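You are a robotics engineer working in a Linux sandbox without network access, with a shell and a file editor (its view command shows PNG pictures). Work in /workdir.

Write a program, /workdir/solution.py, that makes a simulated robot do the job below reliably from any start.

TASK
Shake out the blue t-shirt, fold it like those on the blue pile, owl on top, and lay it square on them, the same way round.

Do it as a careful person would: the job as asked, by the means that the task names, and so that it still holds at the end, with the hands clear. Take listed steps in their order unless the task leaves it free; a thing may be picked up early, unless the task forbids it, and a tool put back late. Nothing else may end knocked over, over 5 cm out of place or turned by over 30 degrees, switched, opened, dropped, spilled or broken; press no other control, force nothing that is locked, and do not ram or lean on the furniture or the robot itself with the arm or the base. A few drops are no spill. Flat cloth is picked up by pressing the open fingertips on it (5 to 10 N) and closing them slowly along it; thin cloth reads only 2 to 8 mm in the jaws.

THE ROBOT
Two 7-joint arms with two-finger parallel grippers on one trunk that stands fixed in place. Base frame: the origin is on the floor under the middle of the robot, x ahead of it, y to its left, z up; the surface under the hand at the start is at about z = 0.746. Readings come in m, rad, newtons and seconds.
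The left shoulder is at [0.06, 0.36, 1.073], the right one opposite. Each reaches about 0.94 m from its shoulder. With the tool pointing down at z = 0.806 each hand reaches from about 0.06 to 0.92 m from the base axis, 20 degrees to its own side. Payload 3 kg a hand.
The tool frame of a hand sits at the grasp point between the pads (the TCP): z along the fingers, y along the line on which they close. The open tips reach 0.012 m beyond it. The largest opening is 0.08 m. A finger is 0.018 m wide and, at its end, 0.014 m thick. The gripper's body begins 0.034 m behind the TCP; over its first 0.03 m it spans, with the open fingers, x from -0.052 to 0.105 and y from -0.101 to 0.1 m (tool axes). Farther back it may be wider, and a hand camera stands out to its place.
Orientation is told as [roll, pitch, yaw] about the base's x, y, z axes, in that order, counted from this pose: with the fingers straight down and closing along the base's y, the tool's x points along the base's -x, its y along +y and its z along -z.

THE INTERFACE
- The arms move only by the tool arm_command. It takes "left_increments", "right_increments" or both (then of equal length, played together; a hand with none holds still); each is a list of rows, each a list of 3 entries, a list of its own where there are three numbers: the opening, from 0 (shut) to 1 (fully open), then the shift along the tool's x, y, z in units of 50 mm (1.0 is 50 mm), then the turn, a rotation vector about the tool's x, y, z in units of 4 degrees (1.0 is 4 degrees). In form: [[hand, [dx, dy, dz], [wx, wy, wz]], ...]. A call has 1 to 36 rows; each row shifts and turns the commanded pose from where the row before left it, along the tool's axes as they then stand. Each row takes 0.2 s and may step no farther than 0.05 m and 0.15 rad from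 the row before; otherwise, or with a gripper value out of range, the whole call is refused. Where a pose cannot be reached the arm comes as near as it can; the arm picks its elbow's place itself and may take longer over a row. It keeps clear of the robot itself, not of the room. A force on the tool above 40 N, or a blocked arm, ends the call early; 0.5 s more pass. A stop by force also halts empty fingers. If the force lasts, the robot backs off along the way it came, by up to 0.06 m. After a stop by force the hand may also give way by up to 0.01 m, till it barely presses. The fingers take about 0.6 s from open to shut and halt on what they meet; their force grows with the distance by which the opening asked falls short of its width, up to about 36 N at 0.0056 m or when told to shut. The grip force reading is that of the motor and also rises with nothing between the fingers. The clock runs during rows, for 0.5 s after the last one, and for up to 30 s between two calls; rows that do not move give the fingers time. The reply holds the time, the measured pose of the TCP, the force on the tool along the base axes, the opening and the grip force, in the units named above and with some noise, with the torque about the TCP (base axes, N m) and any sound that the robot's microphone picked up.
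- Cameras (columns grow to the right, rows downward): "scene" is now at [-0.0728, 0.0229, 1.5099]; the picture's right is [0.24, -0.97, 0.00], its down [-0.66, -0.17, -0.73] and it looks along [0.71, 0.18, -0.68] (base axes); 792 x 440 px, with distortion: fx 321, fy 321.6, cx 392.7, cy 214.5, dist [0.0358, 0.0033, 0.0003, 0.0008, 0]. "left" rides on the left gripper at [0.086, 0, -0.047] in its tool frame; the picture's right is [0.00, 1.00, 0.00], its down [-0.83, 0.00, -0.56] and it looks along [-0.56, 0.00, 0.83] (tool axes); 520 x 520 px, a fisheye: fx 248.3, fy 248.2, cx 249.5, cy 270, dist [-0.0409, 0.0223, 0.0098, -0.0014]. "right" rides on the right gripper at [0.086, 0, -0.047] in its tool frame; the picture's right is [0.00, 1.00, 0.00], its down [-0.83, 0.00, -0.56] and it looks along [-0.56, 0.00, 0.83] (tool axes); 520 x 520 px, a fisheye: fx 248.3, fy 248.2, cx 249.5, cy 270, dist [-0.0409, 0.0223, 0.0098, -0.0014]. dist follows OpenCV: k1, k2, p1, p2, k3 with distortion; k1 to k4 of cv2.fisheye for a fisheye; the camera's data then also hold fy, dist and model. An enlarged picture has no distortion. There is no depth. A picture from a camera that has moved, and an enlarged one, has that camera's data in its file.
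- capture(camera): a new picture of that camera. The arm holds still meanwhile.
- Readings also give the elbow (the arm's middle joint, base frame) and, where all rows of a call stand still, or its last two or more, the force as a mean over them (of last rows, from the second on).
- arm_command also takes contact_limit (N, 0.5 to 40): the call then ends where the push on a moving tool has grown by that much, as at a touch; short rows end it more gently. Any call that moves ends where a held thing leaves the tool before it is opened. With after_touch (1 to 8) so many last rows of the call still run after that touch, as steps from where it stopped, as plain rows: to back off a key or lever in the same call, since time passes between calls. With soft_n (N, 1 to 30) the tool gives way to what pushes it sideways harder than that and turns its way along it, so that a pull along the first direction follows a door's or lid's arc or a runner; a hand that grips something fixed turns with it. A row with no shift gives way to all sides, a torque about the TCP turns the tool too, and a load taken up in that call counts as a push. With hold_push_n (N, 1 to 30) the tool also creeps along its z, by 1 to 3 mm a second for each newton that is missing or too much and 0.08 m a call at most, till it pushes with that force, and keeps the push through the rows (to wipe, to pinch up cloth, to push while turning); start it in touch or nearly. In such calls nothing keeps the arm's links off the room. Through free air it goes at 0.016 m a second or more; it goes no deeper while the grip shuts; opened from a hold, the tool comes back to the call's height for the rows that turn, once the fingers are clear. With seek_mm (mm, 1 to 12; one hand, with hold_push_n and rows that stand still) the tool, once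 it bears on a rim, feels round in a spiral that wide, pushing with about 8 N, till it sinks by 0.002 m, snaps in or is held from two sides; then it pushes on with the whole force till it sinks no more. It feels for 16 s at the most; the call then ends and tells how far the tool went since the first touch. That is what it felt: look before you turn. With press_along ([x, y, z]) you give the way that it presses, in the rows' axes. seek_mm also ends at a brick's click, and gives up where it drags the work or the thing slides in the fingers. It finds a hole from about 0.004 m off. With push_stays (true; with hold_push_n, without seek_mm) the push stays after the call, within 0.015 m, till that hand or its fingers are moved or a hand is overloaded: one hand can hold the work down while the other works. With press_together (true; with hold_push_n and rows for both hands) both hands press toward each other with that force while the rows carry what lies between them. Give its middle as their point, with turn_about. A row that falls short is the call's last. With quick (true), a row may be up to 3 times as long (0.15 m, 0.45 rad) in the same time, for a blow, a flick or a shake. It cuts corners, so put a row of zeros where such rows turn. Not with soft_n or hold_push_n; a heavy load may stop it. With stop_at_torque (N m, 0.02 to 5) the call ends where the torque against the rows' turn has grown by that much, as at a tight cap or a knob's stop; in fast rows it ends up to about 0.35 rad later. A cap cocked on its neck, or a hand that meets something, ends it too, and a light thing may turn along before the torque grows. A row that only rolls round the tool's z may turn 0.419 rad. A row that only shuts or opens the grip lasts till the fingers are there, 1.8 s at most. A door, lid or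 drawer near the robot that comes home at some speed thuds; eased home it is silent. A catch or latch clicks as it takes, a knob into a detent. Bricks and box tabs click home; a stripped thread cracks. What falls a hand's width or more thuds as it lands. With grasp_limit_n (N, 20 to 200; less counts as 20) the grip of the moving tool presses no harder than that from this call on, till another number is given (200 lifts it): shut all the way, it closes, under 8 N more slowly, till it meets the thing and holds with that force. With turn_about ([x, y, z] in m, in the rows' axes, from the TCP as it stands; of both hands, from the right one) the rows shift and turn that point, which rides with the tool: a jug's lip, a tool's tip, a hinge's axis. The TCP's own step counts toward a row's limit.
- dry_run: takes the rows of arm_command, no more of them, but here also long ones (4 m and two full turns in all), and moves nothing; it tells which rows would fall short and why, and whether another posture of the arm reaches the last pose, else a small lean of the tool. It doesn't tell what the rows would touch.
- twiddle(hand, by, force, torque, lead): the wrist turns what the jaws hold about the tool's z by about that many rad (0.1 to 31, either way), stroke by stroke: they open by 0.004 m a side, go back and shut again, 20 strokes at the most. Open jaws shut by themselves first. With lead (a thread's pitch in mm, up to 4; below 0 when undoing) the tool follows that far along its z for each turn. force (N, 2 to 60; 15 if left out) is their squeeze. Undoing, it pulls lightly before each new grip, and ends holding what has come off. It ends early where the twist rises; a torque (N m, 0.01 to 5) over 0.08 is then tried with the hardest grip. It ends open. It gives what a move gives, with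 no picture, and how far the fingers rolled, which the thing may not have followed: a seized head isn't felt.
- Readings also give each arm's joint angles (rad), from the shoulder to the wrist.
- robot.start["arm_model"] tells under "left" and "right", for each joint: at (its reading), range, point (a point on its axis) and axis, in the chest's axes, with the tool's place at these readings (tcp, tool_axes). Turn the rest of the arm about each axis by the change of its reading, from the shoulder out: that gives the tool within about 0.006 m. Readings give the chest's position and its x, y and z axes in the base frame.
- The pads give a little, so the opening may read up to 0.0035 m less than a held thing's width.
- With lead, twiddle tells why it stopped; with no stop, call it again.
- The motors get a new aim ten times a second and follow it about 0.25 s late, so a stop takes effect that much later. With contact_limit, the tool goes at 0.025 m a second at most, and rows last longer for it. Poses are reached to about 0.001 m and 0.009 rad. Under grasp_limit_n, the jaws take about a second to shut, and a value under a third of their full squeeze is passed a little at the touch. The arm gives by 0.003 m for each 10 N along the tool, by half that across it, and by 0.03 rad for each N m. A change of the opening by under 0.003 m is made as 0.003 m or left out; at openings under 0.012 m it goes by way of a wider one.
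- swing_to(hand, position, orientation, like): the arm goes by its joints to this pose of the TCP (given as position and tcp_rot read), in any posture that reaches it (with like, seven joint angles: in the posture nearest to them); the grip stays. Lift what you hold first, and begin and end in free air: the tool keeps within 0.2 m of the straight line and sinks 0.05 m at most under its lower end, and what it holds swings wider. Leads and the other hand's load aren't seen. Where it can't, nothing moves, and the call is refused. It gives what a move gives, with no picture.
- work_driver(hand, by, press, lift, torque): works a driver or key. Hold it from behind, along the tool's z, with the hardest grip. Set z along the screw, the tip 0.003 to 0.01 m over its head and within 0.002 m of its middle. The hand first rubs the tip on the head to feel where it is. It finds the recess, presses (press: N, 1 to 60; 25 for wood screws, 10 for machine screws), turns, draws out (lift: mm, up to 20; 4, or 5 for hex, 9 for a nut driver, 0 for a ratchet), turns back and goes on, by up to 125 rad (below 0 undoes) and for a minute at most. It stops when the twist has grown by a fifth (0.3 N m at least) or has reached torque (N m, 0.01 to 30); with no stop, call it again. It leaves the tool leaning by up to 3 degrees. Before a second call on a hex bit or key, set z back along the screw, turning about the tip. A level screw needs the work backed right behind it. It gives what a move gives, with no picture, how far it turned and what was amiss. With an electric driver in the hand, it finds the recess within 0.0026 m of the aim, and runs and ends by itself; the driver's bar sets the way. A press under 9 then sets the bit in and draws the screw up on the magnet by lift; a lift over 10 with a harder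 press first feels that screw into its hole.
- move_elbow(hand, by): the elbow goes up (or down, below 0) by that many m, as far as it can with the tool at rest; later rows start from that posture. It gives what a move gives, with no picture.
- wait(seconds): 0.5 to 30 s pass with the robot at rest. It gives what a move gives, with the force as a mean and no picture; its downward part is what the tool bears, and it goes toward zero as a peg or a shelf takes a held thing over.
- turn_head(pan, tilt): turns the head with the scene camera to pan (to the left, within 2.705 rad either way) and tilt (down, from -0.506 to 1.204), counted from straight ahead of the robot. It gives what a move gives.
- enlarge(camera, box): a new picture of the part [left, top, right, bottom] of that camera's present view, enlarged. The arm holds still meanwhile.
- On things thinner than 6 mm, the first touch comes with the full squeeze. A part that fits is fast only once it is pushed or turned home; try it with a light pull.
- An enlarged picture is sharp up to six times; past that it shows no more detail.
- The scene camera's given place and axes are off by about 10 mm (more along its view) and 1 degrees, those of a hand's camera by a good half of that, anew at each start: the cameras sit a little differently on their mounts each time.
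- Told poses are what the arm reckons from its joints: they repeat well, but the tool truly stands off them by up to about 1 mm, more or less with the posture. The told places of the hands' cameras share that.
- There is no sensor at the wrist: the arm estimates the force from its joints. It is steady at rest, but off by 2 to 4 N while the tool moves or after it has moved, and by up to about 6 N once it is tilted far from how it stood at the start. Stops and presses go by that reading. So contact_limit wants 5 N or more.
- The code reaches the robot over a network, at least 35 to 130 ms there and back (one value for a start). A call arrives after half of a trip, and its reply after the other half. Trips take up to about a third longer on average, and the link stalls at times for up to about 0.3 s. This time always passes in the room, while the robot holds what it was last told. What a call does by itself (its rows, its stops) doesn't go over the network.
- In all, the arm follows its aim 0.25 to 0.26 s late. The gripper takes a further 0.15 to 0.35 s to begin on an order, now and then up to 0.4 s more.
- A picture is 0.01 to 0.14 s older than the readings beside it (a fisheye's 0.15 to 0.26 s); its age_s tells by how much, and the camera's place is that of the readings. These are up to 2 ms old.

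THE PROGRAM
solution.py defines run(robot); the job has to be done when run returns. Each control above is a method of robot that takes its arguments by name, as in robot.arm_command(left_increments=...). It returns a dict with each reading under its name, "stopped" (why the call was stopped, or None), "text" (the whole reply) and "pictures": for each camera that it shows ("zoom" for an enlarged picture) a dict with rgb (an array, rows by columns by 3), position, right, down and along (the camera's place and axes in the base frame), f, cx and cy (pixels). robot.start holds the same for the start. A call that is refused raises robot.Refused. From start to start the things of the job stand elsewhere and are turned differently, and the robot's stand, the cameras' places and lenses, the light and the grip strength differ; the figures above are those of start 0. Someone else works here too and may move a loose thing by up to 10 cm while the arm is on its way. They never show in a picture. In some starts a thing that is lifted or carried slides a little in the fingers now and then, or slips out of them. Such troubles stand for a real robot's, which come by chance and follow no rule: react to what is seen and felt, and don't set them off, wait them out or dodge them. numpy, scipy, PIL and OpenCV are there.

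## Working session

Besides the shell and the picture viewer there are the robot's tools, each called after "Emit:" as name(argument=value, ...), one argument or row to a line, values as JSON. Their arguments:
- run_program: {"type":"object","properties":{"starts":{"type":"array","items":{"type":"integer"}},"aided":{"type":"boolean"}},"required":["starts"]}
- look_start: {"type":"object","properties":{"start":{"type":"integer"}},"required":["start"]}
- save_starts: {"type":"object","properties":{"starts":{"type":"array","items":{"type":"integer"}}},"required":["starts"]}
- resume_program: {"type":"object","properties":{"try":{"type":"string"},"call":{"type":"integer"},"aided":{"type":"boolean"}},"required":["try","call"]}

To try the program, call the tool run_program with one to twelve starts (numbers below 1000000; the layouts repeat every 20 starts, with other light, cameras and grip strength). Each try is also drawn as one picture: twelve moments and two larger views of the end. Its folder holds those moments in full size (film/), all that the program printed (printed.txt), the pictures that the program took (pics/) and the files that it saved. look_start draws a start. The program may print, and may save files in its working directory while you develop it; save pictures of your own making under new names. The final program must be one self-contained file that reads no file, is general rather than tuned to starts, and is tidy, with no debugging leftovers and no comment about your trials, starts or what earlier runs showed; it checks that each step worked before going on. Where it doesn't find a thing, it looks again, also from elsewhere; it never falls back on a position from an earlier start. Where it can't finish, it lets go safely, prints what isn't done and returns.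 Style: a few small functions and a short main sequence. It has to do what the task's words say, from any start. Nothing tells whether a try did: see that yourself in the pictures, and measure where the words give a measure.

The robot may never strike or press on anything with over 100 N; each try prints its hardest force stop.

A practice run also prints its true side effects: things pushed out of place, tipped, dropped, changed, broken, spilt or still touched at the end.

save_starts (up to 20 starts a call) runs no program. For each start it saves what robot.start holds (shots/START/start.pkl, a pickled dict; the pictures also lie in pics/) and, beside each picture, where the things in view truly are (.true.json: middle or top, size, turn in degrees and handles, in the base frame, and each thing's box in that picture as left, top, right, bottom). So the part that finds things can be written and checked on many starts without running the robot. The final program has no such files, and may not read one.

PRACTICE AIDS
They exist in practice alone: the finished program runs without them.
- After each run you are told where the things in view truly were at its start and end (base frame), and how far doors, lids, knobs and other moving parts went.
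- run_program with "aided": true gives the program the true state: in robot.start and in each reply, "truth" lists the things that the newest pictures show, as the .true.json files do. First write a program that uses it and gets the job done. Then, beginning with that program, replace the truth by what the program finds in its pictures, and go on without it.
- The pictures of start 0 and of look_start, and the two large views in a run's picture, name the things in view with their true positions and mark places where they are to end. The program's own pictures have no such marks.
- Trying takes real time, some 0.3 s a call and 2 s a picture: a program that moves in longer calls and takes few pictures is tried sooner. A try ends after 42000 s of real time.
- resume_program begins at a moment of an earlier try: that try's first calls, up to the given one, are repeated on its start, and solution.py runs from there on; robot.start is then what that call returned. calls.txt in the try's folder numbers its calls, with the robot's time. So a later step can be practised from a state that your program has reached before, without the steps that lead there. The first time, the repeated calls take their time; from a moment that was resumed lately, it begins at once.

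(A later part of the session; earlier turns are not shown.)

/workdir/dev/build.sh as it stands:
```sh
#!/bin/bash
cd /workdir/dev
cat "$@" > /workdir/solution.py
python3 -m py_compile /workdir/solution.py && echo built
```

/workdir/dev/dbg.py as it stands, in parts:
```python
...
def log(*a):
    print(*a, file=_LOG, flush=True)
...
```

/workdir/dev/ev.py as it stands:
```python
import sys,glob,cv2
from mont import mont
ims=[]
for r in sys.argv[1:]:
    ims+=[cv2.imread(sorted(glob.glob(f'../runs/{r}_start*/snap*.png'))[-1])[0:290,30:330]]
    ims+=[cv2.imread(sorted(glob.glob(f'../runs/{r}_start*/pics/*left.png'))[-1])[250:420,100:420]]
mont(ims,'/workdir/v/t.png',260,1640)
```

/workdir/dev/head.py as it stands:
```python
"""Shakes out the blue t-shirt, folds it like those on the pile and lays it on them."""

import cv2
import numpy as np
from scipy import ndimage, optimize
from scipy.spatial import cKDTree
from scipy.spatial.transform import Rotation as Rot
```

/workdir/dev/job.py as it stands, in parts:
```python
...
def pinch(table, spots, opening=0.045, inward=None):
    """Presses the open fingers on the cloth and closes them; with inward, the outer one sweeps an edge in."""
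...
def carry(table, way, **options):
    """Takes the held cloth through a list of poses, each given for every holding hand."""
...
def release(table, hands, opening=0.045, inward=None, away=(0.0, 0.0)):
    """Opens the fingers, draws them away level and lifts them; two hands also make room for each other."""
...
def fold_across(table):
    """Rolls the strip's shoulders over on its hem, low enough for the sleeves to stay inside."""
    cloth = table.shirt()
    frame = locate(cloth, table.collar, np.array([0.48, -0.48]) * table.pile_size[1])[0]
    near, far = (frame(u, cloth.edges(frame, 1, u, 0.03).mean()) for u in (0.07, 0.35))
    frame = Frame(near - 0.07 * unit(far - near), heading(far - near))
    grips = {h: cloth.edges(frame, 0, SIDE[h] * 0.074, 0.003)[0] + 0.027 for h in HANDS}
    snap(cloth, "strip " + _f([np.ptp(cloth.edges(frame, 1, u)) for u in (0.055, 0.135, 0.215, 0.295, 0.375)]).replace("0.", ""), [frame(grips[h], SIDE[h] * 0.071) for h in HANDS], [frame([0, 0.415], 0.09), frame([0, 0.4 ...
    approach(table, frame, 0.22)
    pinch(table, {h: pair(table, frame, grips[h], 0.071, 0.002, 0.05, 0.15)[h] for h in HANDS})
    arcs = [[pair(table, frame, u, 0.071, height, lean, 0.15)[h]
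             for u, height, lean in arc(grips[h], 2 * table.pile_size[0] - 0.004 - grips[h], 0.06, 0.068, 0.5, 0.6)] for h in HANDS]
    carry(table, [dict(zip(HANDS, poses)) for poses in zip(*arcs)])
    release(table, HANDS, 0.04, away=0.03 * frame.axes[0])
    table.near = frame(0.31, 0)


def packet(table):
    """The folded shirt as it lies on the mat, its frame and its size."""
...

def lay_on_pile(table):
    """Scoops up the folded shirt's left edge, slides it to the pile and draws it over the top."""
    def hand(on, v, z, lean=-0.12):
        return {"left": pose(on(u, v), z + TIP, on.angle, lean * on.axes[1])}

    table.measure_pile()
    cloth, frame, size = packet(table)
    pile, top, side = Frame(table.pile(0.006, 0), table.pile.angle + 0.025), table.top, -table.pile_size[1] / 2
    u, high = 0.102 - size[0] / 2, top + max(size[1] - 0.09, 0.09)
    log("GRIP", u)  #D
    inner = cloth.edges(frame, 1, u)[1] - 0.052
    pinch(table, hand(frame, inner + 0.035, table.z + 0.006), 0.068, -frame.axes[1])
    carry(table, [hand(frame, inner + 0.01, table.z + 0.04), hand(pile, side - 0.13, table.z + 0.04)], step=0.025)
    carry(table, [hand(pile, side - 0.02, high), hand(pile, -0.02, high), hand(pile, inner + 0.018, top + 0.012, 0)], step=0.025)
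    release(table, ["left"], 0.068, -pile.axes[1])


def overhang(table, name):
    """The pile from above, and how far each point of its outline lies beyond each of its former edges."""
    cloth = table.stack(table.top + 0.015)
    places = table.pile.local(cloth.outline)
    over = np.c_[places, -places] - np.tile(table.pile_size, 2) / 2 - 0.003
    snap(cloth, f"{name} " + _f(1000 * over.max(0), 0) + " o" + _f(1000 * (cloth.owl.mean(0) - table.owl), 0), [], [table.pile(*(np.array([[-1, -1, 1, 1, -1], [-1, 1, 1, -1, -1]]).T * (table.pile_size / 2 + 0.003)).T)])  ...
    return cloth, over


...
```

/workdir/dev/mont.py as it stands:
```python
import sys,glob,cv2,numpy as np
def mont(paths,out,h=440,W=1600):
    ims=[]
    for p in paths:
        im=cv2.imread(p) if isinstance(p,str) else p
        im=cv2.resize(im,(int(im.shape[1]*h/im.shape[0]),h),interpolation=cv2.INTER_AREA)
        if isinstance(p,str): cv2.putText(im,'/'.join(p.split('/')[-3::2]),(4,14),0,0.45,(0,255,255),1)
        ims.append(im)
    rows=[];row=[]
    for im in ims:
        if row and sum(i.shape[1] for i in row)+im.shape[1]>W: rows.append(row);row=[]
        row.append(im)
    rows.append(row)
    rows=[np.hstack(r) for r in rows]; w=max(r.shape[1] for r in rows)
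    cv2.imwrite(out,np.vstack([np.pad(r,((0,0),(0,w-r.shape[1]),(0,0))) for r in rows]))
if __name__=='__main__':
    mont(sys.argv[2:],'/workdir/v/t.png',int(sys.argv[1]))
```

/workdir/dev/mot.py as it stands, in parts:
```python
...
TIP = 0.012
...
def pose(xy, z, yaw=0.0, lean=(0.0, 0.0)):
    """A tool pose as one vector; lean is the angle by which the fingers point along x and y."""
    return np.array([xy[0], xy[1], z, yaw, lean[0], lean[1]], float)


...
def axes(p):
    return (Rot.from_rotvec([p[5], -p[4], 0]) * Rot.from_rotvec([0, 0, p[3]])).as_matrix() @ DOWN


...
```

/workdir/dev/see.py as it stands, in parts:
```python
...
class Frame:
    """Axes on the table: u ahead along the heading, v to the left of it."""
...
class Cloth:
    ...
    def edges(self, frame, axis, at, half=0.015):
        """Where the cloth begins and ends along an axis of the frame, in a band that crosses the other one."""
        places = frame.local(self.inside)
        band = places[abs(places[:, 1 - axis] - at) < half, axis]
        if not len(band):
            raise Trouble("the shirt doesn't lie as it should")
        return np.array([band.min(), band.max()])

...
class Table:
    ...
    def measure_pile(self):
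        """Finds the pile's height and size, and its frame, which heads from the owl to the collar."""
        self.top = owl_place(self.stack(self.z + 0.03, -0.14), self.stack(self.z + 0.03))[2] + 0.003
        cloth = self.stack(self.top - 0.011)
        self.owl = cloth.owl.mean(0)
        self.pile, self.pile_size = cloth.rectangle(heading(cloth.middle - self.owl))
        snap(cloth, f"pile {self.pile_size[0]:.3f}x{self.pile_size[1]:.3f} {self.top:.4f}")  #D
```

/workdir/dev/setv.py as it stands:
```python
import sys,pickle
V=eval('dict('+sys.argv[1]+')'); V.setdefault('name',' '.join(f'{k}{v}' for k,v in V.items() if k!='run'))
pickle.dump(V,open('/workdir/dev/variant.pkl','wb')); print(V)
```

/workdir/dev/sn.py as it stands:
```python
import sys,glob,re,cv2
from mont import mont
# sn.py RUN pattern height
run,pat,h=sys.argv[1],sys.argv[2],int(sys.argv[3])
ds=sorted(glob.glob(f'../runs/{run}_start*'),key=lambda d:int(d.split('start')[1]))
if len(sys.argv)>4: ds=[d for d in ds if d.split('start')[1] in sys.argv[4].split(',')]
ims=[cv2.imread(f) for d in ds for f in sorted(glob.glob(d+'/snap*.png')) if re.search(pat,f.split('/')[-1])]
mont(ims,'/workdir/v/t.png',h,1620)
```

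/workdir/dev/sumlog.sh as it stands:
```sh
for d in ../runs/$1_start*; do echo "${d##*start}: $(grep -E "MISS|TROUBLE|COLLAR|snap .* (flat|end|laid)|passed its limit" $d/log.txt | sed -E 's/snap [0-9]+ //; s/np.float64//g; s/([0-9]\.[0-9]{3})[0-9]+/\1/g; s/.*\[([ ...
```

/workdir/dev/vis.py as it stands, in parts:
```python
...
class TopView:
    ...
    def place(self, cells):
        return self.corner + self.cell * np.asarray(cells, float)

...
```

View /workdir/v/t.png

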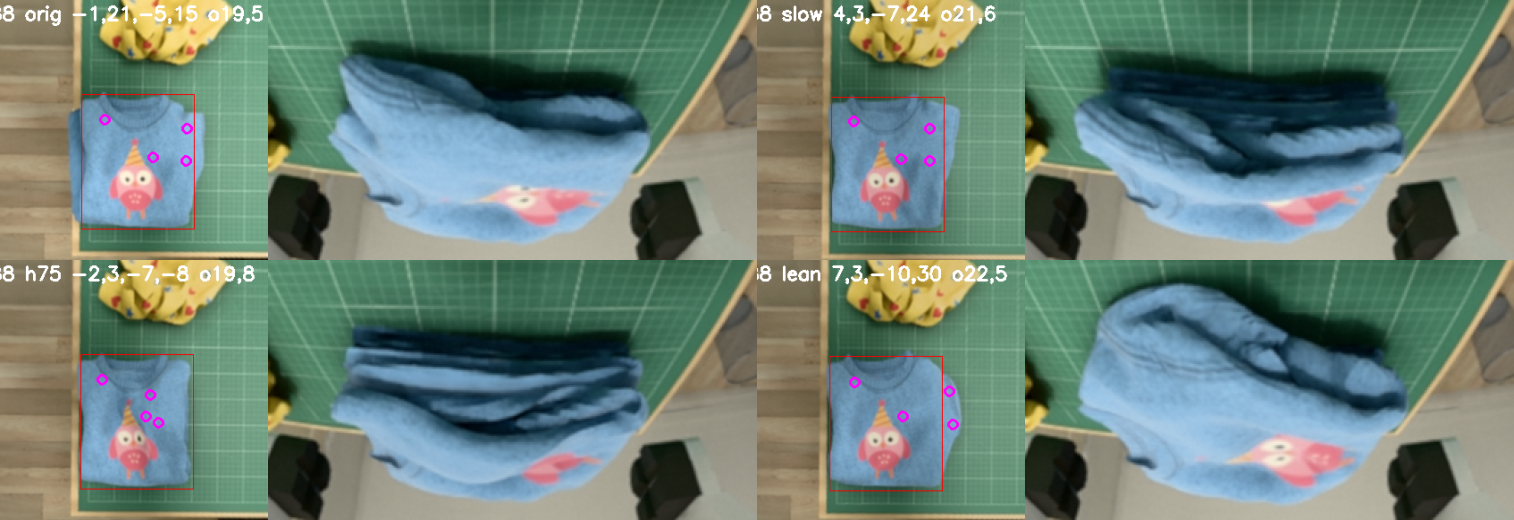

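```bash
cd /workdir/dev; python3 setv.py 'run="049_start188",u=-0.0085,inner=0.036,name="h50",step=0.008,way="(side-0.05,0.05,-.12),(0.01,0.05,-.12),(inner+0.018,0.012,0)"'
```

```text
{'run': '049_start188', 'u': -0.0085, 'inner': 0.036, 'name': 'h50', 'step': 0.008, 'way': '(side-0.05,0.05,-.12),(0.01,0.05,-.12),(inner+0.018,0.012,0)'}
```

Emit:
resume_program(
  try="049_start188",
  call=135,
  aided=true,
)

```text
start 188: the program ran to its end; ended at 307 s after 8 calls; force stops 0; side effects: none; picture: runs/055_start188/film.png
truly, at the start (base frame, m): blue t-shirt middle [0.668, 0.06, 0.774], its own corners (two of the hem, then the upper outer ends) [[0.589, 0.053, 0.743], [0.661, 0.063, 0.743], [0.719, -0.038, 0.743], [0.611, 0.135, 0.743]], the middle of its top edge [0.752, 0.039, 0.747], 21% lying open; blue album page middle [0.612, -0.255, 0.756], turned -90.0 degrees; purple album page middle [0.524, -0.255, 0.756], turned -90.0 degrees; spacer strip middle [0.662, -0.35, 0.755], turned -90.0 degrees; yellow album page middle [0.7, -0.255, 0.756], turned -90.0 degrees; spacer strip middle [0.662, -0.4, 0.755], turned -90.0 degrees; spacer strip middle [0.662, -0.45, 0.755], turned -90.0 degrees; album back cover middle [0.552, -0.45, 0.767], turned -90.0 degrees; album leaflet middle [0.913, -0.45, 0.873], turned -90.0 degrees
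truly, at the end (base frame, m): blue t-shirt middle [0.41, 0.676, 0.799], its own corners (two of the hem, then the upper outer ends) [[0.488, 0.73, 0.789], [0.459, 0.651, 0.799], [0.412, 0.638, 0.803], [0.424, 0.658, 0.818]], the middle of its top edge [0.522, 0.681, 0.785], 26% lying open; folded blue t-shirt middle [0.429, 0.683, 0.752], turned -92.0 degrees; folded blue t-shirt middle [0.419, 0.701, 0.773], turned -91.0 degrees; yellow napkin middle [0.662, 0.634, 0.766], its own corners [[0.687, 0.73, 0.768], [0.654, 0.629, 0.742], [0.716, 0.534, 0.742], [0.728, 0.7, 0.742]], 29% lying open; purple album page middle [0.524, -0.255, 0.756], turned -90.0 degrees; album back cover middle [0.552, -0.45, 0.767], turned -90.0 degrees; blue album page middle [0.612, -0.255, 0.756], turned -90.0 degrees; spacer strip middle [0.662, -0.4, 0.755], turned -90.0 degrees; spacer strip middle [0.662, -0.35, 0.755], turned -90.0 degrees; spacer strip middle [0.662, -0.45, 0.755], turned -90.0 degrees; yellow album page middle [0.7, -0.255, 0.756], turned -90.0 degrees
```

```bash
cd /workdir/dev && python3 setv.py 'run="049_start188",u=-0.0085,inner=0.036,name="h62s",step=0.005,way="(side-0.04,0.062,-.12),(0.01,0.062,-.12),(inner+0.018,0.012,0)"'
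```

```text
{'run': '049_start188', 'u': -0.0085, 'inner': 0.036, 'name': 'h62s', 'step': 0.005, 'way': '(side-0.04,0.062,-.12),(0.01,0.062,-.12),(inner+0.018,0.012,0)'}
```

Emit:
resume_program(
  try="049_start188",
  call=135,
  aided=true,
)

```text
start 188: the program ran to its end; ended at 313 s after 8 calls; force stops 0; side effects: none; picture: runs/056_start188/film.png
truly, at the start (base frame, m): blue t-shirt middle [0.668, 0.06, 0.774], its own corners (two of the hem, then the upper outer ends) [[0.589, 0.053, 0.743], [0.661, 0.063, 0.743], [0.719, -0.038, 0.743], [0.611, 0.135, 0.743]], the middle of its top edge [0.752, 0.039, 0.747], 21% lying open; blue album page middle [0.612, -0.255, 0.756], turned -90.0 degrees; purple album page middle [0.524, -0.255, 0.756], turned -90.0 degrees; spacer strip middle [0.662, -0.35, 0.755], turned -90.0 degrees; yellow album page middle [0.7, -0.255, 0.756], turned -90.0 degrees; spacer strip middle [0.662, -0.4, 0.755], turned -90.0 degrees; spacer strip middle [0.662, -0.45, 0.755], turned -90.0 degrees; album back cover middle [0.552, -0.45, 0.767], turned -90.0 degrees; album leaflet middle [0.913, -0.45, 0.873], turned -90.0 degrees
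truly, at the end (base frame, m): blue t-shirt middle [0.411, 0.675, 0.799], its own corners (two of the hem, then the upper outer ends) [[0.488, 0.729, 0.789], [0.461, 0.65, 0.798], [0.413, 0.637, 0.803], [0.424, 0.657, 0.819]], the middle of its top edge [0.521, 0.68, 0.785], 26% lying open; folded blue t-shirt middle [0.419, 0.671, 0.773], turned -89.0 degrees; folded blue t-shirt middle [0.429, 0.675, 0.752], turned -91.0 degrees; yellow napkin middle [0.662, 0.634, 0.766], its own corners [[0.687, 0.73, 0.768], [0.654, 0.629, 0.742], [0.716, 0.534, 0.742], [0.728, 0.7, 0.742]], 29% lying open; purple album page middle [0.524, -0.255, 0.756], turned -90.0 degrees; album back cover middle [0.552, -0.45, 0.767], turned -90.0 degrees; blue album page middle [0.612, -0.255, 0.756], turned -90.0 degrees; spacer strip middle [0.662, -0.4, 0.755], turned -90.0 degrees; spacer strip middle [0.662, -0.35, 0.755], turned -90.0 degrees; spacer strip middle [0.662, -0.45, 0.755], turned -90.0 degrees; yellow album page middle [0.7, -0.255, 0.756], turned -90.0 degrees
```

```bash
cd /workdir/dev; grep -hE "PILE|snap" ../runs/05[56]_start188/log.txt; grep -h " T own" ../runs/05[1-6]_start188/log.txt | uniq | sed 's/.*mid/mid/'; python3 ev.py 053 055 056
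```

```text
snap 1 h50 -2,15,-5,-9 o18,9
PILE end [[[0.419, 0.701, 0.773], -91.0], [[0.429, 0.683, 0.752], -92.0]]
snap 1 h62s -2,3,-7,-6 o19,8
PILE end [[[0.419, 0.671, 0.773], -89.0], [[0.429, 0.675, 0.752], -91.0]]
mid 0.417,0.668,0.787 size 0.191,0.212,0.194 N 0.524,0.680,0.785 open 0.29 top 0.824
mid 0.417,0.666,0.795 size 0.182,0.189,0.216 N 0.526,0.682,0.785 open 0.29 top 0.831
mid 0.419,0.676,0.796 size 0.181,0.186,0.183 N 0.522,0.681,0.785 open 0.26 top 0.831
mid 0.417,0.668,0.787 size 0.183,0.193,0.211 N 0.525,0.685,0.785 open 0.31 top 0.827
mid 0.418,0.677,0.796 size 0.180,0.186,0.179 N 0.522,0.681,0.785 open 0.26 top 0.832
mid 0.418,0.676,0.797 size 0.181,0.188,0.180 N 0.521,0.680,0.785 open 0.26 top 0.832
```

View /workdir/v/t.png

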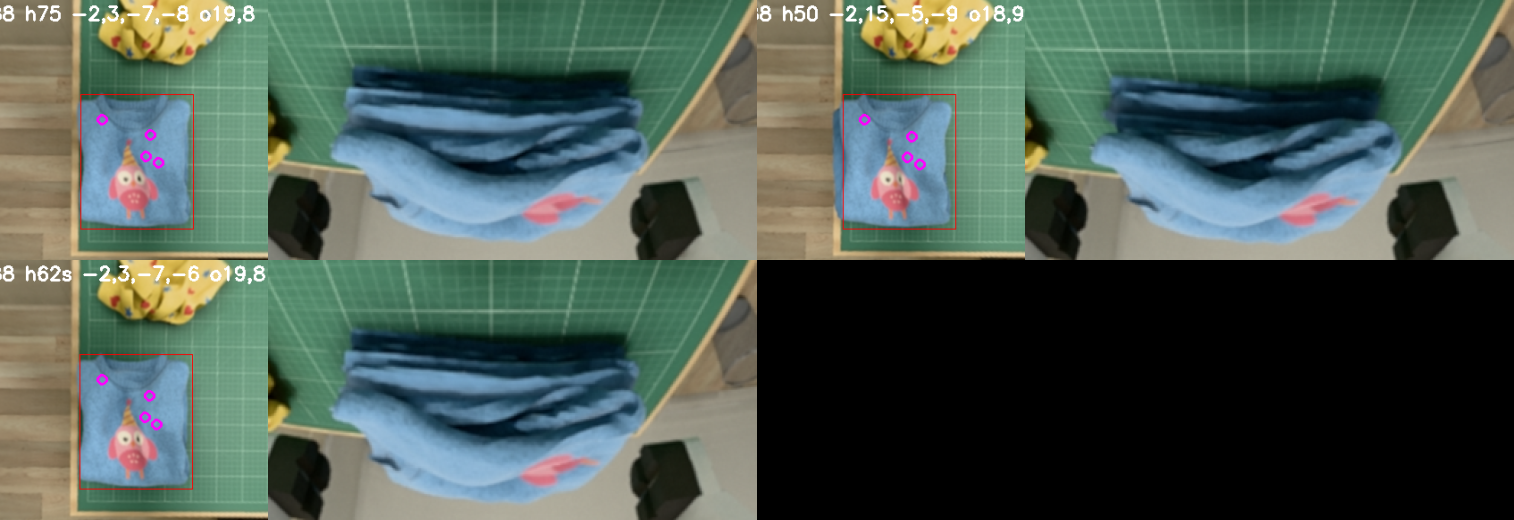

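```bash
cd /workdir/dev && python3 - <<'EOF'
s=open('job.py').read()
old=s[s.index("def lay_on_pile"):s.index("def overhang")]
new='''def lay_on_pile(table):
    """Scoops up the folded shirt's left edge and draws it over the pile, slowly enough to leave that in place."""
    def hand(on, v, z, lean=-0.12):
        return {"left": pose(on(u, v), z + TIP, on.angle, lean * on.axes[1])}

    table.measure_pile()
    cloth, frame, size = packet(table)
    pile, top, side = Frame(table.pile(0.005, 0), table.pile.angle + 0.025), table.top, -table.pile_size[1] / 2
    u = 0.103 - size[0] / 2
    log("GRIP", u)  #D
    inner = cloth.edges(frame, 1, u)[1] - 0.052
    pinch(table, hand(frame, inner + 0.035, table.z + 0.006), 0.068, -frame.axes[1])
    carry(table, [hand(frame, inner + 0.01, table.z + 0.04), hand(pile, side - 0.13, table.z + 0.04)], step=0.025)
    way = hand(pile, side - 0.04, top + 0.068), hand(pile, 0, top + 0.08), hand(pile, inner + 0.015, top + 0.012, 0)
    carry(table, way, step=0.005)
    release(table, ["left"], 0.068, -pile.axes[1])


'''
s=s.replace(old,new).replace("2 * table.pile_size[0] - 0.004 - grips[h]","2 * table.pile_size[0] + 0.004 - grips[h]")
open('job.py','w').write(s)
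EOF
./build.sh head.py mot.py vis.py see.py unf.py dbg.py job.py; cp job.py job_057.py
```

```text
built
```

Emit:
run_program(
  starts=[200,201,202,206,207,208,210,211,213,215,217,219],
  aided=true,
)

```text
start 200: the program ran to its end; ended at 567 s after 242 calls; force stops 0; side effects: none; picture: runs/057_start200/film.png
truly, at the start (base frame, m): blue t-shirt middle [0.692, 0.244, 0.774], its own corners (two of the hem, then the upper outer ends) [[0.616, 0.222, 0.743], [0.684, 0.246, 0.743], [0.762, 0.159, 0.743], [0.621, 0.307, 0.743]], the middle of its top edge [0.779, 0.241, 0.747], 20% lying open; blue album page middle [0.612, -0.055, 0.756], turned -90.0 degrees; purple album page middle [0.524, -0.055, 0.756], turned -90.0 degrees; spacer strip middle [0.662, -0.15, 0.755], turned -90.0 degrees; yellow album page middle [0.7, -0.055, 0.756], turned -90.0 degrees; spacer strip middle [0.662, -0.2, 0.755], turned -90.0 degrees; spacer strip middle [0.662, -0.25, 0.755], turned -90.0 degrees; album back cover middle [0.552, -0.25, 0.767], turned -90.0 degrees; album leaflet middle [0.913, -0.25, 0.873], turned -90.0 degrees
truly, at the end (base frame, m): blue t-shirt middle [0.407, 0.871, 0.794], its own corners (two of the hem, then the upper outer ends) [[0.467, 0.914, 0.792], [0.459, 0.832, 0.791], [0.465, 0.933, 0.798], [0.448, 0.838, 0.794]], the middle of its top edge [0.511, 0.88, 0.785], 29% lying open; folded blue t-shirt middle [0.418, 0.876, 0.773], turned -89.0 degrees; folded blue t-shirt middle [0.428, 0.879, 0.752], turned -92.0 degrees; yellow napkin middle [0.662, 0.834, 0.766], its own corners [[0.687, 0.93, 0.768], [0.654, 0.829, 0.742], [0.716, 0.734, 0.742], [0.728, 0.9, 0.742]], 29% lying open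; album back cover middle [0.552, -0.25, 0.767], turned -90.0 degrees; spacer strip middle [0.662, -0.25, 0.755], turned -90.0 degrees; spacer strip middle [0.662, -0.2, 0.755], turned -90.0 degrees; purple album page middle [0.524, -0.055, 0.756], turned -90.0 degrees; spacer strip middle [0.662, -0.15, 0.755], turned -90.0 degrees

start 201: the program ran to its end; ended at 411 s after 189 calls; force stops 0; side effects: none; picture: runs/057_start201/film.png
truly, at the start (base frame, m): blue t-shirt middle [0.709, 0.25, 0.774], its own corners (two of the hem, then the upper outer ends) [[0.633, 0.228, 0.743], [0.702, 0.252, 0.743], [0.779, 0.164, 0.743], [0.639, 0.313, 0.743]], the middle of its top edge [0.796, 0.246, 0.747], 20% lying open; purple album page middle [0.524, -0.055, 0.756], turned -90.0 degrees; blue album page middle [0.612, -0.055, 0.756], turned -90.0 degrees; album back cover middle [0.552, -0.25, 0.767], turned -90.0 degrees; spacer strip middle [0.662, -0.15, 0.755], turned -90.0 degrees; yellow album page middle [0.7, -0.055, 0.756], turned -90.0 degrees; spacer strip middle [0.662, -0.2, 0.755], turned -90.0 degrees
truly, at the end (base frame, m): blue t-shirt middle [0.409, 0.877, 0.795], its own corners (two of the hem, then the upper outer ends) [[0.473, 0.926, 0.795], [0.477, 0.829, 0.794], [0.466, 0.926, 0.796], [0.439, 0.853, 0.802]], the middle of its top edge [0.53, 0.875, 0.785], 30% lying open; folded blue t-shirt middle [0.418, 0.873, 0.773], turned -89.0 degrees; folded blue t-shirt middle [0.428, 0.877, 0.752], turned -92.0 degrees; yellow napkin middle [0.662, 0.833, 0.766], its own corners [[0.688, 0.93, 0.768], [0.655, 0.828, 0.742], [0.716, 0.734, 0.742], [0.728, 0.899, 0.742]], 29% lying open; album back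 cover middle [0.552, -0.25, 0.767], turned -90.0 degrees; spacer strip middle [0.662, -0.25, 0.755], turned -90.0 degrees; spacer strip middle [0.662, -0.2, 0.755], turned -90.0 degrees; purple album page middle [0.524, -0.055, 0.756], turned -90.0 degrees; spacer strip middle [0.662, -0.15, 0.755], turned -90.0 degrees

start 202: the program ran to its end; ended at 350 s after 153 calls; force stops 0; side effects: none; picture: runs/057_start202/film.png
truly, at the start (base frame, m): blue t-shirt middle [0.707, 0.176, 0.774], its own corners (two of the hem, then the upper outer ends) [[0.632, 0.15, 0.743], [0.7, 0.178, 0.743], [0.782, 0.095, 0.743], [0.633, 0.235, 0.743]], the middle of its top edge [0.794, 0.177, 0.747], 21% lying open; purple album page middle [0.524, -0.155, 0.756], turned -90.0 degrees; blue album page middle [0.612, -0.155, 0.756], turned -90.0 degrees; yellow album page middle [0.7, -0.155, 0.756], turned -90.0 degrees; spacer strip middle [0.662, -0.25, 0.755], turned -90.0 degrees; spacer strip middle [0.662, -0.3, 0.755], turned -90.0 degrees; album back cover middle [0.552, -0.35, 0.767], turned -90.0 degrees; spacer strip middle [0.662, -0.35, 0.755], turned -90.0 degrees
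truly, at the end (base frame, m): blue t-shirt middle [0.408, 0.78, 0.796], its own corners (two of the hem, then the upper outer ends) [[0.485, 0.837, 0.789], [0.448, 0.78, 0.793], [0.438, 0.813, 0.796], [0.433, 0.803, 0.8]], the middle of its top edge [0.521, 0.775, 0.79], 27% lying open; folded blue t-shirt middle [0.418, 0.772, 0.773], turned -89.0 degrees; folded blue t-shirt middle [0.428, 0.776, 0.752], turned -92.0 degrees; yellow napkin middle [0.662, 0.734, 0.766], its own corners [[0.687, 0.83, 0.768], [0.654, 0.729, 0.742], [0.716, 0.634, 0.742], [0.728, 0.8, 0.742]], 29% lying open; album back cover middle [0.552, -0.35, 0.767], turned -90.0 degrees; purple album page middle [0.524, -0.155, 0.756], turned -90.0 degrees; spacer strip middle [0.662, -0.35, 0.755], turned -90.0 degrees; spacer strip middle [0.662, -0.3, 0.755], turned -90.0 degrees; spacer strip middle [0.662, -0.25, 0.755], turned -90.0 degrees; blue album page middle [0.612, -0.155, 0.756], turned -90.0 degrees; yellow album page middle [0.7, -0.155, 0.756], turned -90.0 degrees

start 206: the program ran to its end; ended at 517 s after 218 calls; force stops 0; side effects: none; picture: runs/057_start206/film.png
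truly, at the start (base frame, m): blue t-shirt middle [0.728, 0.149, 0.774], its own corners (two of the hem, then the upper outer ends) [[0.649, 0.153, 0.743], [0.722, 0.154, 0.743], [0.767, 0.046, 0.743], [0.682, 0.232, 0.743]], the middle of its top edge [0.809, 0.118, 0.747], 21% lying open; yellow album page middle [0.7, -0.155, 0.756], turned -90.0 degrees; blue album page middle [0.612, -0.155, 0.756], turned -90.0 degrees; spacer strip middle [0.662, -0.25, 0.755], turned -90.0 degrees; purple album page middle [0.524, -0.155, 0.756], turned -90.0 degrees; spacer strip middle [0.662, -0.3, 0.755], turned -90.0 degrees; spacer strip middle [0.662, -0.35, 0.755], turned -90.0 degrees; album leaflet middle [0.913, -0.35, 0.873], turned -90.0 degrees; album back cover middle [0.552, -0.35, 0.767], turned -90.0 degrees
truly, at the end (base frame, m): blue t-shirt middle [0.408, 0.767, 0.798], its own corners (two of the hem, then the upper outer ends) [[0.448, 0.837, 0.806], [0.448, 0.773, 0.793], [0.454, 0.812, 0.8], [0.419, 0.762, 0.801]], the middle of its top edge [0.516, 0.767, 0.785], 25% lying open; folded blue t-shirt middle [0.418, 0.772, 0.773], turned -89.0 degrees; folded blue t-shirt middle [0.428, 0.776, 0.752], turned -92.0 degrees; yellow napkin middle [0.662, 0.734, 0.766], its own corners [[0.687, 0.83, 0.768], [0.654, 0.729, 0.742], [0.716, 0.634, 0.742], [0.728, 0.8, 0.742]], 29% lying open; album back cover middle [0.552, -0.35, 0.767], turned -90.0 degrees; purple album page middle [0.524, -0.155, 0.756], turned -90.0 degrees; spacer strip middle [0.662, -0.35, 0.755], turned -90.0 degrees; spacer strip middle [0.662, -0.3, 0.755], turned -90.0 degrees; spacer strip middle [0.662, -0.25, 0.755], turned -90.0 degrees; blue album page middle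 [0.612, -0.155, 0.756], turned -90.0 degrees; yellow album page middle [0.7, -0.155, 0.756], turned -90.0 degrees

start 207: the program ran to its end; ended at 342 s after 150 calls; force stops 0; side effects: none; picture: runs/057_start207/film.png
truly, at the start (base frame, m): blue t-shirt middle [0.676, 0.016, 0.774], its own corners (two of the hem, then the upper outer ends) [[0.597, 0.012, 0.743], [0.669, 0.019, 0.743], [0.724, -0.084, 0.743], [0.622, 0.093, 0.743]], the middle of its top edge [0.76, -0.008, 0.747], 20% lying open; purple album page middle [0.524, -0.305, 0.756], turned -90.0 degrees; blue album page middle [0.612, -0.305, 0.756], turned -90.0 degrees; yellow album page middle [0.7, -0.305, 0.756], turned -90.0 degrees; spacer strip middle [0.662, -0.4, 0.755], turned -90.0 degrees; spacer strip middle [0.662, -0.45, 0.755], turned -90.0 degrees; album back cover middle [0.552, -0.5, 0.767], turned -90.0 degrees
truly, at the end (base frame, m): blue t-shirt middle [0.41, 0.619, 0.797], its own corners (two of the hem, then the upper outer ends) [[0.473, 0.68, 0.791], [0.459, 0.583, 0.796], [0.467, 0.621, 0.797], [0.452, 0.57, 0.808]], the middle of its top edge [0.522, 0.645, 0.786], 28% lying open; folded blue t-shirt middle [0.419, 0.622, 0.773], turned -89.0 degrees; folded blue t-shirt middle [0.429, 0.626, 0.752], turned -92.0 degrees; yellow napkin middle [0.662, 0.584, 0.766], its own corners [[0.687, 0.68, 0.768], [0.654, 0.579, 0.742], [0.716, 0.484, 0.742], [0.728, 0.65, 0.742]], 29% lying open; purple album page middle [0.524, -0.305, 0.756], turned -90.0 degrees; album back cover middle [0.552, -0.5, 0.767], turned -90.0 degrees; blue album page middle [0.612, -0.305, 0.756], turned -90.0 degrees; spacer strip middle [0.662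, -0.4, 0.755], turned -90.0 degrees; spacer strip middle [0.662, -0.45, 0.755], turned -90.0 degrees; spacer strip middle [0.662, -0.5, 0.755], turned -90.0 degrees; yellow album page middle [0.7, -0.305, 0.756], turned -90.0 degrees

start 208: the program ran to its end; ended at 356 s after 165 calls; force stops 0; side effects: none; picture: runs/057_start208/film.png
truly, at the start (base frame, m): blue t-shirt middle [0.668, 0.06, 0.774], its own corners (two of the hem, then the upper outer ends) [[0.589, 0.053, 0.743], [0.661, 0.063, 0.743], [0.719, -0.038, 0.743], [0.611, 0.135, 0.743]], the middle of its top edge [0.752, 0.039, 0.747], 21% lying open; blue album page middle [0.612, -0.255, 0.756], turned -90.0 degrees; yellow album page middle [0.7, -0.255, 0.756], turned -90.0 degrees; spacer strip middle [0.662, -0.35, 0.755], turned -90.0 degrees; purple album page middle [0.524, -0.255, 0.756], turned -90.0 degrees; spacer strip middle [0.662, -0.4, 0.755], turned -90.0 degrees; spacer strip middle [0.662, -0.45, 0.755], turned -90.0 degrees; album back cover middle [0.552, -0.45, 0.767], turned -90.0 degrees; album leaflet middle [0.913, -0.45, 0.873], turned -90.0 degrees
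truly, at the end (base frame, m): blue t-shirt middle [0.407, 0.679, 0.795], its own corners (two of the hem, then the upper outer ends) [[0.471, 0.728, 0.798], [0.47, 0.635, 0.79], [0.431, 0.727, 0.794], [0.448, 0.652, 0.794]], the middle of its top edge [0.525, 0.687, 0.785], 29% lying open; folded blue t-shirt middle [0.418, 0.675, 0.773], turned -90.0 degrees; folded blue t-shirt middle [0.428, 0.678, 0.752], turned -92.0 degrees; yellow napkin middle [0.662, 0.634, 0.766], its own corners [[0.687, 0.73, 0.768], [0.654, 0.629, 0.742], [0.716, 0.534, 0.742], [0.728, 0.7, 0.742]], 29% lying open; purple album page middle [0.524, -0.255, 0.756], turned -90.0 degrees; album back cover middle [0.552, -0.45, 0.767], turned -90.0 degrees; blue album page middle [0.612, -0.255, 0.756], turned -90.0 degrees; spacer strip middle [0.662, -0.35, 0.755], turned -90.0 degrees; spacer strip middle [0.662, -0.4, 0.755], turned -90.0 degrees; spacer strip middle [0.662, -0.45, 0.755], turned -90.0 degrees; yellow album page middle [0.7, -0.255, 0.756], turned -90.0 degrees

start 210: the program ran to its end; ended at 362 s after 155 calls; force stops 0; side effects: none; picture: runs/057_start210/film.png
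truly, at the start (base frame, m): blue t-shirt middle [0.679, 0.018, 0.774], its own corners (two of the hem, then the upper outer ends) [[0.6, 0.013, 0.743], [0.672, 0.022, 0.743], [0.73, -0.08, 0.743], [0.623, 0.095, 0.743]], the middle of its top edge [0.763, -0.003, 0.747], 21% lying open; blue album page middle [0.612, -0.305, 0.756], turned -90.0 degrees; yellow album page middle [0.7, -0.305, 0.756], turned -90.0 degrees; purple album page middle [0.524, -0.305, 0.756], turned -90.0 degrees; spacer strip middle [0.662, -0.4, 0.755], turned -90.0 degrees; spacer strip middle [0.662, -0.45, 0.755], turned -90.0 degrees; spacer strip middle [0.662, -0.5, 0.755], turned -90.0 degrees; album back cover middle [0.552, -0.5, 0.767], turned -90.0 degrees; album leaflet middle [0.913, -0.5, 0.873], turned -90.0 degrees
truly, at the end (base frame, m): blue t-shirt middle [0.406, 0.622, 0.795], its own corners (two of the hem, then the upper outer ends) [[0.482, 0.657, 0.793], [0.447, 0.578, 0.794], [0.457, 0.645, 0.797], [0.452, 0.57, 0.802]], the middle of its top edge [0.518, 0.624, 0.785], 29% lying open; folded blue t-shirt middle [0.419, 0.62, 0.773], turned -89.0 degrees; folded blue t-shirt middle [0.429, 0.624, 0.752], turned -91.0 degrees; yellow napkin middle [0.662, 0.583, 0.766], its own corners [[0.688, 0.68, 0.768], [0.655, 0.578, 0.742], [0.716, 0.484, 0.742], [0.728, 0.649, 0.742]], 29% lying open; purple album page middle [0.524, -0.305, 0.756], turned -90.0 degrees; album back cover middle [0.552, -0.5, 0.767], turned -90.0 degrees; blue album page middle [0.612, -0.305, 0.756], turned -90.0 degrees; spacer strip middle [0.662, -0.4, 0.755], turned -90.0 degrees; spacer strip middle [0.662, -0.45, 0.755], turned -90.0 degrees; spacer strip middle [0.662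, -0.5, 0.755], turned -90.0 degrees; yellow album page middle [0.7, -0.305, 0.756], turned -90.0 degrees

start 211: the program ran to its end; ended at 325 s after 147 calls; force stops 0; side effects: none; picture: runs/057_start211/film.png
truly, at the start (base frame, m): blue t-shirt middle [0.724, 0.138, 0.774], its own corners (two of the hem, then the upper outer ends) [[0.646, 0.152, 0.743], [0.718, 0.143, 0.743], [0.748, 0.03, 0.743], [0.689, 0.225, 0.743]], the middle of its top edge [0.8, 0.096, 0.747], 20% lying open; purple album page middle [0.524, -0.155, 0.756], turned -90.0 degrees; blue album page middle [0.612, -0.155, 0.756], turned -90.0 degrees; spacer strip middle [0.662, -0.25, 0.755], turned -90.0 degrees; album back cover middle [0.552, -0.35, 0.767], turned -90.0 degrees; yellow album page middle [0.7, -0.155, 0.756], turned -90.0 degrees; spacer strip middle [0.662, -0.3, 0.755], turned -90.0 degrees; spacer strip middle [0.662, -0.35, 0.755], turned -90.0 degrees
truly, at the end (base frame, m): blue t-shirt middle [0.409, 0.775, 0.797], its own corners (two of the hem, then the upper outer ends) [[0.476, 0.836, 0.789], [0.47, 0.756, 0.79], [0.435, 0.826, 0.797], [0.431, 0.75, 0.803]], the middle of its top edge [0.524, 0.777, 0.785], 28% lying open; folded blue t-shirt middle [0.419, 0.771, 0.773], turned -89.0 degrees; folded blue t-shirt middle [0.429, 0.775, 0.752], turned -91.0 degrees; yellow napkin middle [0.662, 0.734, 0.766], its own corners [[0.687, 0.83, 0.768], [0.654, 0.729, 0.742], [0.716, 0.634, 0.742], [0.728, 0.8, 0.742]], 29% lying open; album back cover middle [0.552, -0.35, 0.767], turned -90.0 degrees; purple album page middle [0.524, -0.155, 0.756], turned -90.0 degrees; spacer strip middle [0.662, -0.35, 0.755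], turned -90.0 degrees; spacer strip middle [0.662, -0.3, 0.755], turned -90.0 degrees; spacer strip middle [0.662, -0.25, 0.755], turned -90.0 degrees; blue album page middle [0.612, -0.155, 0.756], turned -90.0 degrees; yellow album page middle [0.7, -0.155, 0.756], turned -90.0 degrees

start 213: the program ran to its end; ended at 350 s after 157 calls; force stops 0; side effects: none; picture: runs/057_start213/film.png
truly, at the start (base frame, m): blue t-shirt middle [0.682, 0.049, 0.774], its own corners (two of the hem, then the upper outer ends) [[0.604, 0.032, 0.743], [0.674, 0.051, 0.743], [0.745, -0.041, 0.743], [0.616, 0.116, 0.743]], the middle of its top edge [0.768, 0.039, 0.747], 20% lying open; purple album page middle [0.524, -0.255, 0.756], turned -90.0 degrees; blue album page middle [0.612, -0.255, 0.756], turned -90.0 degrees; spacer strip middle [0.662, -0.35, 0.755], turned -90.0 degrees; yellow album page middle [0.7, -0.255, 0.756], turned -90.0 degrees; spacer strip middle [0.662, -0.4, 0.755], turned -90.0 degrees; album back cover middle [0.552, -0.45, 0.767], turned -90.0 degrees; spacer strip middle [0.662, -0.45, 0.755], turned -90.0 degrees
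truly, at the end (base frame, m): blue t-shirt middle [0.409, 0.674, 0.796], its own corners (two of the hem, then the upper outer ends) [[0.485, 0.714, 0.794], [0.463, 0.668, 0.789], [0.434, 0.732, 0.793], [0.43, 0.649, 0.804]], the middle of its top edge [0.523, 0.689, 0.789], 27% lying open; folded blue t-shirt middle [0.418, 0.675, 0.773], turned -89.0 degrees; folded blue t-shirt middle [0.428, 0.678, 0.752], turned -92.0 degrees; yellow napkin middle [0.662, 0.633, 0.766], its own corners [[0.688, 0.73, 0.768], [0.655, 0.628, 0.742], [0.716, 0.534, 0.742], [0.728, 0.699, 0.742]], 29% lying open; purple album page middle [0.524, -0.255, 0.756], turned -90.0 degrees; album back cover middle [0.552, -0.45, 0.767], turned -90.0 degrees; blue album page middle [0.612, -0.255, 0.756], turned -90.0 degrees; spacer strip middle [0.662, -0.35, 0.755], turned -90.0 degrees; spacer strip middle [0.662, -0.4, 0.755], turned -90.0 degrees; spacer strip middle [0.662, -0.45, 0.755], turned -90.0 degrees; yellow album page middle [0.7, -0.255, 0.756], turned -90.0 degrees

start 215: the program ran to its end; ended at 363 s after 159 calls; force stops 0; side effects: none; picture: runs/057_start215/film.png
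truly, at the start (base frame, m): blue t-shirt middle [0.706, -0.018, 0.774], its own corners (two of the hem, then the upper outer ends) [[0.627, -0.007, 0.743], [0.7, -0.013, 0.743], [0.735, -0.125, 0.743], [0.667, 0.068, 0.743]], the middle of its top edge [0.784, -0.057, 0.747], 21% lying open; purple album page middle [0.574, -0.305, 0.756], turned -90.0 degrees; blue album page middle [0.662, -0.305, 0.756], turned -90.0 degrees; spacer strip middle [0.712, -0.4, 0.755], turned -90.0 degrees; yellow album page middle [0.75, -0.305, 0.756], turned -90.0 degrees; album back cover middle [0.602, -0.5, 0.767], turned -90.0 degrees; spacer strip middle [0.712, -0.45, 0.755], turned -90.0 degrees; spacer strip middle [0.712, -0.5, 0.755], turned -90.0 degrees
truly, at the end (base frame, m): blue t-shirt middle [0.462, 0.63, 0.796], its own corners (two of the hem, then the upper outer ends) [[0.532, 0.671, 0.792], [0.491, 0.62, 0.791], [0.485, 0.668, 0.789], [0.481, 0.609, 0.801]], the middle of its top edge [0.58, 0.636, 0.785], 28% lying open; folded blue t-shirt middle [0.469, 0.623, 0.773], turned -89.0 degrees; folded blue t-shirt middle [0.479, 0.626, 0.752], turned -92.0 degrees; yellow napkin middle [0.712, 0.584, 0.766], its own corners [[0.737, 0.68, 0.768], [0.704, 0.579, 0.742], [0.766, 0.484, 0.742], [0.778, 0.65, 0.742]], 29% lying open; purple album page middle [0.574, -0.305, 0.756], turned -90.0 degrees; album back cover middle [0.602, -0.5, 0.767], turned -90.0 degrees; blue album page middle [0.662, -0.305, 0.756], turned -90.0 degrees; spacer strip middle [0.712, -0.4, 0.755], turned -90.0 degrees; spacer strip middle [0.712, -0.45, 0.755], turned -90.0 degrees; spacer strip middle [0.712, -0.5, 0.755], turned -90.0 degrees; yellow album page middle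 [0.75, -0.305, 0.756], turned -90.0 degrees

start 217: the program ran to its end; ended at 342 s after 153 calls; force stops 0; side effects: none; picture: runs/057_start217/film.png
truly, at the start (base frame, m): blue t-shirt middle [0.756, 0.151, 0.774], its own corners (two of the hem, then the upper outer ends) [[0.68, 0.175, 0.743], [0.751, 0.156, 0.743], [0.767, 0.041, 0.743], [0.732, 0.242, 0.743]], the middle of its top edge [0.826, 0.1, 0.747], 21% lying open; purple album page middle [0.574, -0.155, 0.756], turned -90.0 degrees; blue album page middle [0.662, -0.155, 0.756], turned -90.0 degrees; yellow album page middle [0.75, -0.155, 0.756], turned -90.0 degrees; spacer strip middle [0.712, -0.25, 0.755], turned -90.0 degrees; album back cover middle [0.602, -0.35, 0.767], turned -90.0 degrees; spacer strip middle [0.712, -0.3, 0.755], turned -90.0 degrees; spacer strip middle [0.712, -0.35, 0.755], turned -90.0 degrees
truly, at the end (base frame, m): blue t-shirt middle [0.456, 0.766, 0.796], its own corners (two of the hem, then the upper outer ends) [[0.537, 0.85, 0.785], [0.499, 0.752, 0.796], [0.467, 0.689, 0.797], [0.475, 0.74, 0.809]], the middle of its top edge [0.579, 0.754, 0.785], 29% lying open; folded blue t-shirt middle [0.469, 0.778, 0.773], turned -89.0 degrees; folded blue t-shirt middle [0.479, 0.782, 0.752], turned -92.0 degrees; yellow napkin middle [0.712, 0.733, 0.766], its own corners [[0.738, 0.83, 0.768], [0.705, 0.728, 0.742], [0.766, 0.634, 0.742], [0.778, 0.799, 0.742]], 29% lying open; album back cover middle [0.602, -0.35, 0.767], turned -90.0 degrees; purple album page middle [0.574, -0.155, 0.756], turned -90.0 degrees; spacer strip middle [0.712, -0.35, 0.755], turned -90.0 degrees; spacer strip middle [0.712, -0.3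, 0.755], turned -90.0 degrees; spacer strip middle [0.712, -0.25, 0.755], turned -90.0 degrees; blue album page middle [0.662, -0.155, 0.756], turned -90.0 degrees

start 219: the program ran to its end; ended at 340 s after 147 calls; force stops 0; side effects: none; picture: runs/057_start219/film.png
truly, at the start (base frame, m): blue t-shirt middle [0.665, 0.108, 0.774], its own corners (two of the hem, then the upper outer ends) [[0.588, 0.129, 0.743], [0.659, 0.114, 0.743], [0.681, -0.001, 0.743], [0.637, 0.198, 0.743]], the middle of its top edge [0.737, 0.061, 0.747], 21% lying open; purple album page middle [0.524, -0.205, 0.756], turned -90.0 degrees; blue album page middle [0.612, -0.205, 0.756], turned -90.0 degrees; yellow album page middle [0.7, -0.205, 0.756], turned -90.0 degrees; spacer strip middle [0.662, -0.3, 0.755], turned -90.0 degrees; spacer strip middle [0.662, -0.35, 0.755], turned -90.0 degrees
truly, at the end (base frame, m): blue t-shirt middle [0.413, 0.722, 0.796], its own corners (two of the hem, then the upper outer ends) [[0.479, 0.753, 0.791], [0.466, 0.694, 0.796], [0.461, 0.756, 0.796], [0.437, 0.775, 0.8]], the middle of its top edge [0.529, 0.732, 0.785], 29% lying open; folded blue t-shirt middle [0.418, 0.727, 0.773], turned -90.0 degrees; folded blue t-shirt middle [0.428, 0.73, 0.752], turned -92.0 degrees; yellow napkin middle [0.662, 0.684, 0.766], its own corners [[0.687, 0.78, 0.768], [0.654, 0.679, 0.742], [0.716, 0.584, 0.742], [0.728, 0.75, 0.742]], 29% lying open; album back cover middle [0.552, -0.4, 0.767], turned -90.0 degrees; purple album page middle [0.524, -0.205, 0.756], turned -90.0 degrees; blue album page middle [0.612, -0.205, 0.756], turned -90.0 degrees; spacer strip middle [0.662, -0.35, 0.755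], turned -90.0 degrees; spacer strip middle [0.662, -0.3, 0.755], turned -90.0 degrees; spacer strip middle [0.662, -0.4, 0.755], turned -90.0 degrees; yellow album page middle [0.7, -0.205, 0.756], turned -90.0 degrees
```

```bash
cd /workdir/dev; bash sumlog.sh 057; python3 turn.py 057; python3 sn.py 057 'end' 400
```

```text
200: flat 0.017|flat 0.016|flat 0.027|flat 0.013|COLLAR 0.178 [(0.164), (0.160)]|laid 5,5,4,8 o4|end 4,4,5,7 o3|
201: TROUBLE the hem didn't fall open|flat 0.005|COLLAR 0.179 [(0.160), (0.157)]|laid 4,1,1,-1 o2|end 4,2,0,1 o2|
202: flat 0.005|COLLAR 0.180 [(0.167), (0.167)]|laid -2,2,-1,-10 o8|end -0,4,1,-11 o7|
206: flat 0.028|flat 0.019|flat 0.006|COLLAR 0.179 [(0.163), (0.164)]|laid -3,-7,-3,1 o2|end -1,-7,-2,5 o1|
207: flat 0.009|COLLAR 0.181 [(0.168), (0.163)]|laid 7,5,-5,3 o8|end 7,8,-4,5 o8|
208: flat 0.006|COLLAR 0.180 [(0.166), (0.160)]|laid 5,13,-1,4 o1|laid 7,10,-1,4 o1|end 7,14,-1,2 o3|
210: flat 0.009|COLLAR 0.178 [(0.164), (0.161)]|laid -4,4,14,13 o17|laid -3,5,10,13 o18|end -3,4,13,13 o17|
211: flat 0.006|COLLAR 0.179 [(0.161), (0.162)]|laid 2,-3,1,4 o1|end 3,-2,1,4 o1|
213: flat 0.007|COLLAR 0.176 [(0.161), (0.160)]|laid 3,-0,-4,2 o-0|end 4,1,-4,3 o-1|
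215: flat 0.006|COLLAR 0.180 [(0.165), (0.160)]|laid 8,10,-4,5 o5|end 10,10,-2,5 o3|
217: flat 0.006|COLLAR 0.178 [(0.161), (0.161)]|laid -1,6,5,13 o2|laid -1,8,5,12 o2|end 4,3,5,13 o-1|
219: flat 0.005|COLLAR 0.177 [(0.160), (0.160)]|laid 4,4,-4,2 o3|end 6,4,-4,2 o2|
0.103 057 211 0.223 0.181 foldcw   3.9 owl-fold 58 59 2,-3,1,4 22,1
0.103 057 208 0.231 0.197 foldcw   2.2 owl-fold 65 61 5,13,-1,4 21,1
0.103 057 206 0.220 0.180 foldcw   4.0 owl-fold 51 49 -3,-7,-3,1 14,2
0.103 057 215 0.232 0.191 foldcw  -2.6 owl-fold 65 67 8,10,-4,5 29,5
0.103 057 201 0.232 0.192 foldcw  -0.0 owl-fold 67 66 4,1,1,-1 24,2
0.103 057 202 0.227 0.185 foldcw   3.6 owl-fold 56 57 -2,2,-1,-10 19,8
0.103 057 207 0.231 0.194 foldcw   3.2 owl-fold 62 60 7,5,-5,3 24,8
0.103 057 200 0.242 0.191 foldcw  -1.0 owl-fold 74 75 5,5,4,8 28,4
0.103 057 219 0.230 0.189 foldcw   2.7 owl-fold 67 66 4,4,-4,2 26,3
0.103 057 210 0.233 0.196 foldcw   9.1 owl-fold 64 68 -4,4,14,13 19,17
0.103 057 217 0.226 0.197 foldcw   7.0 owl-fold 58 65 -1,6,5,13 18,2
0.103 057 213 0.224 0.188 foldcw  -1.6 owl-fold 57 59 3,-0,-4,2 21,-0
```

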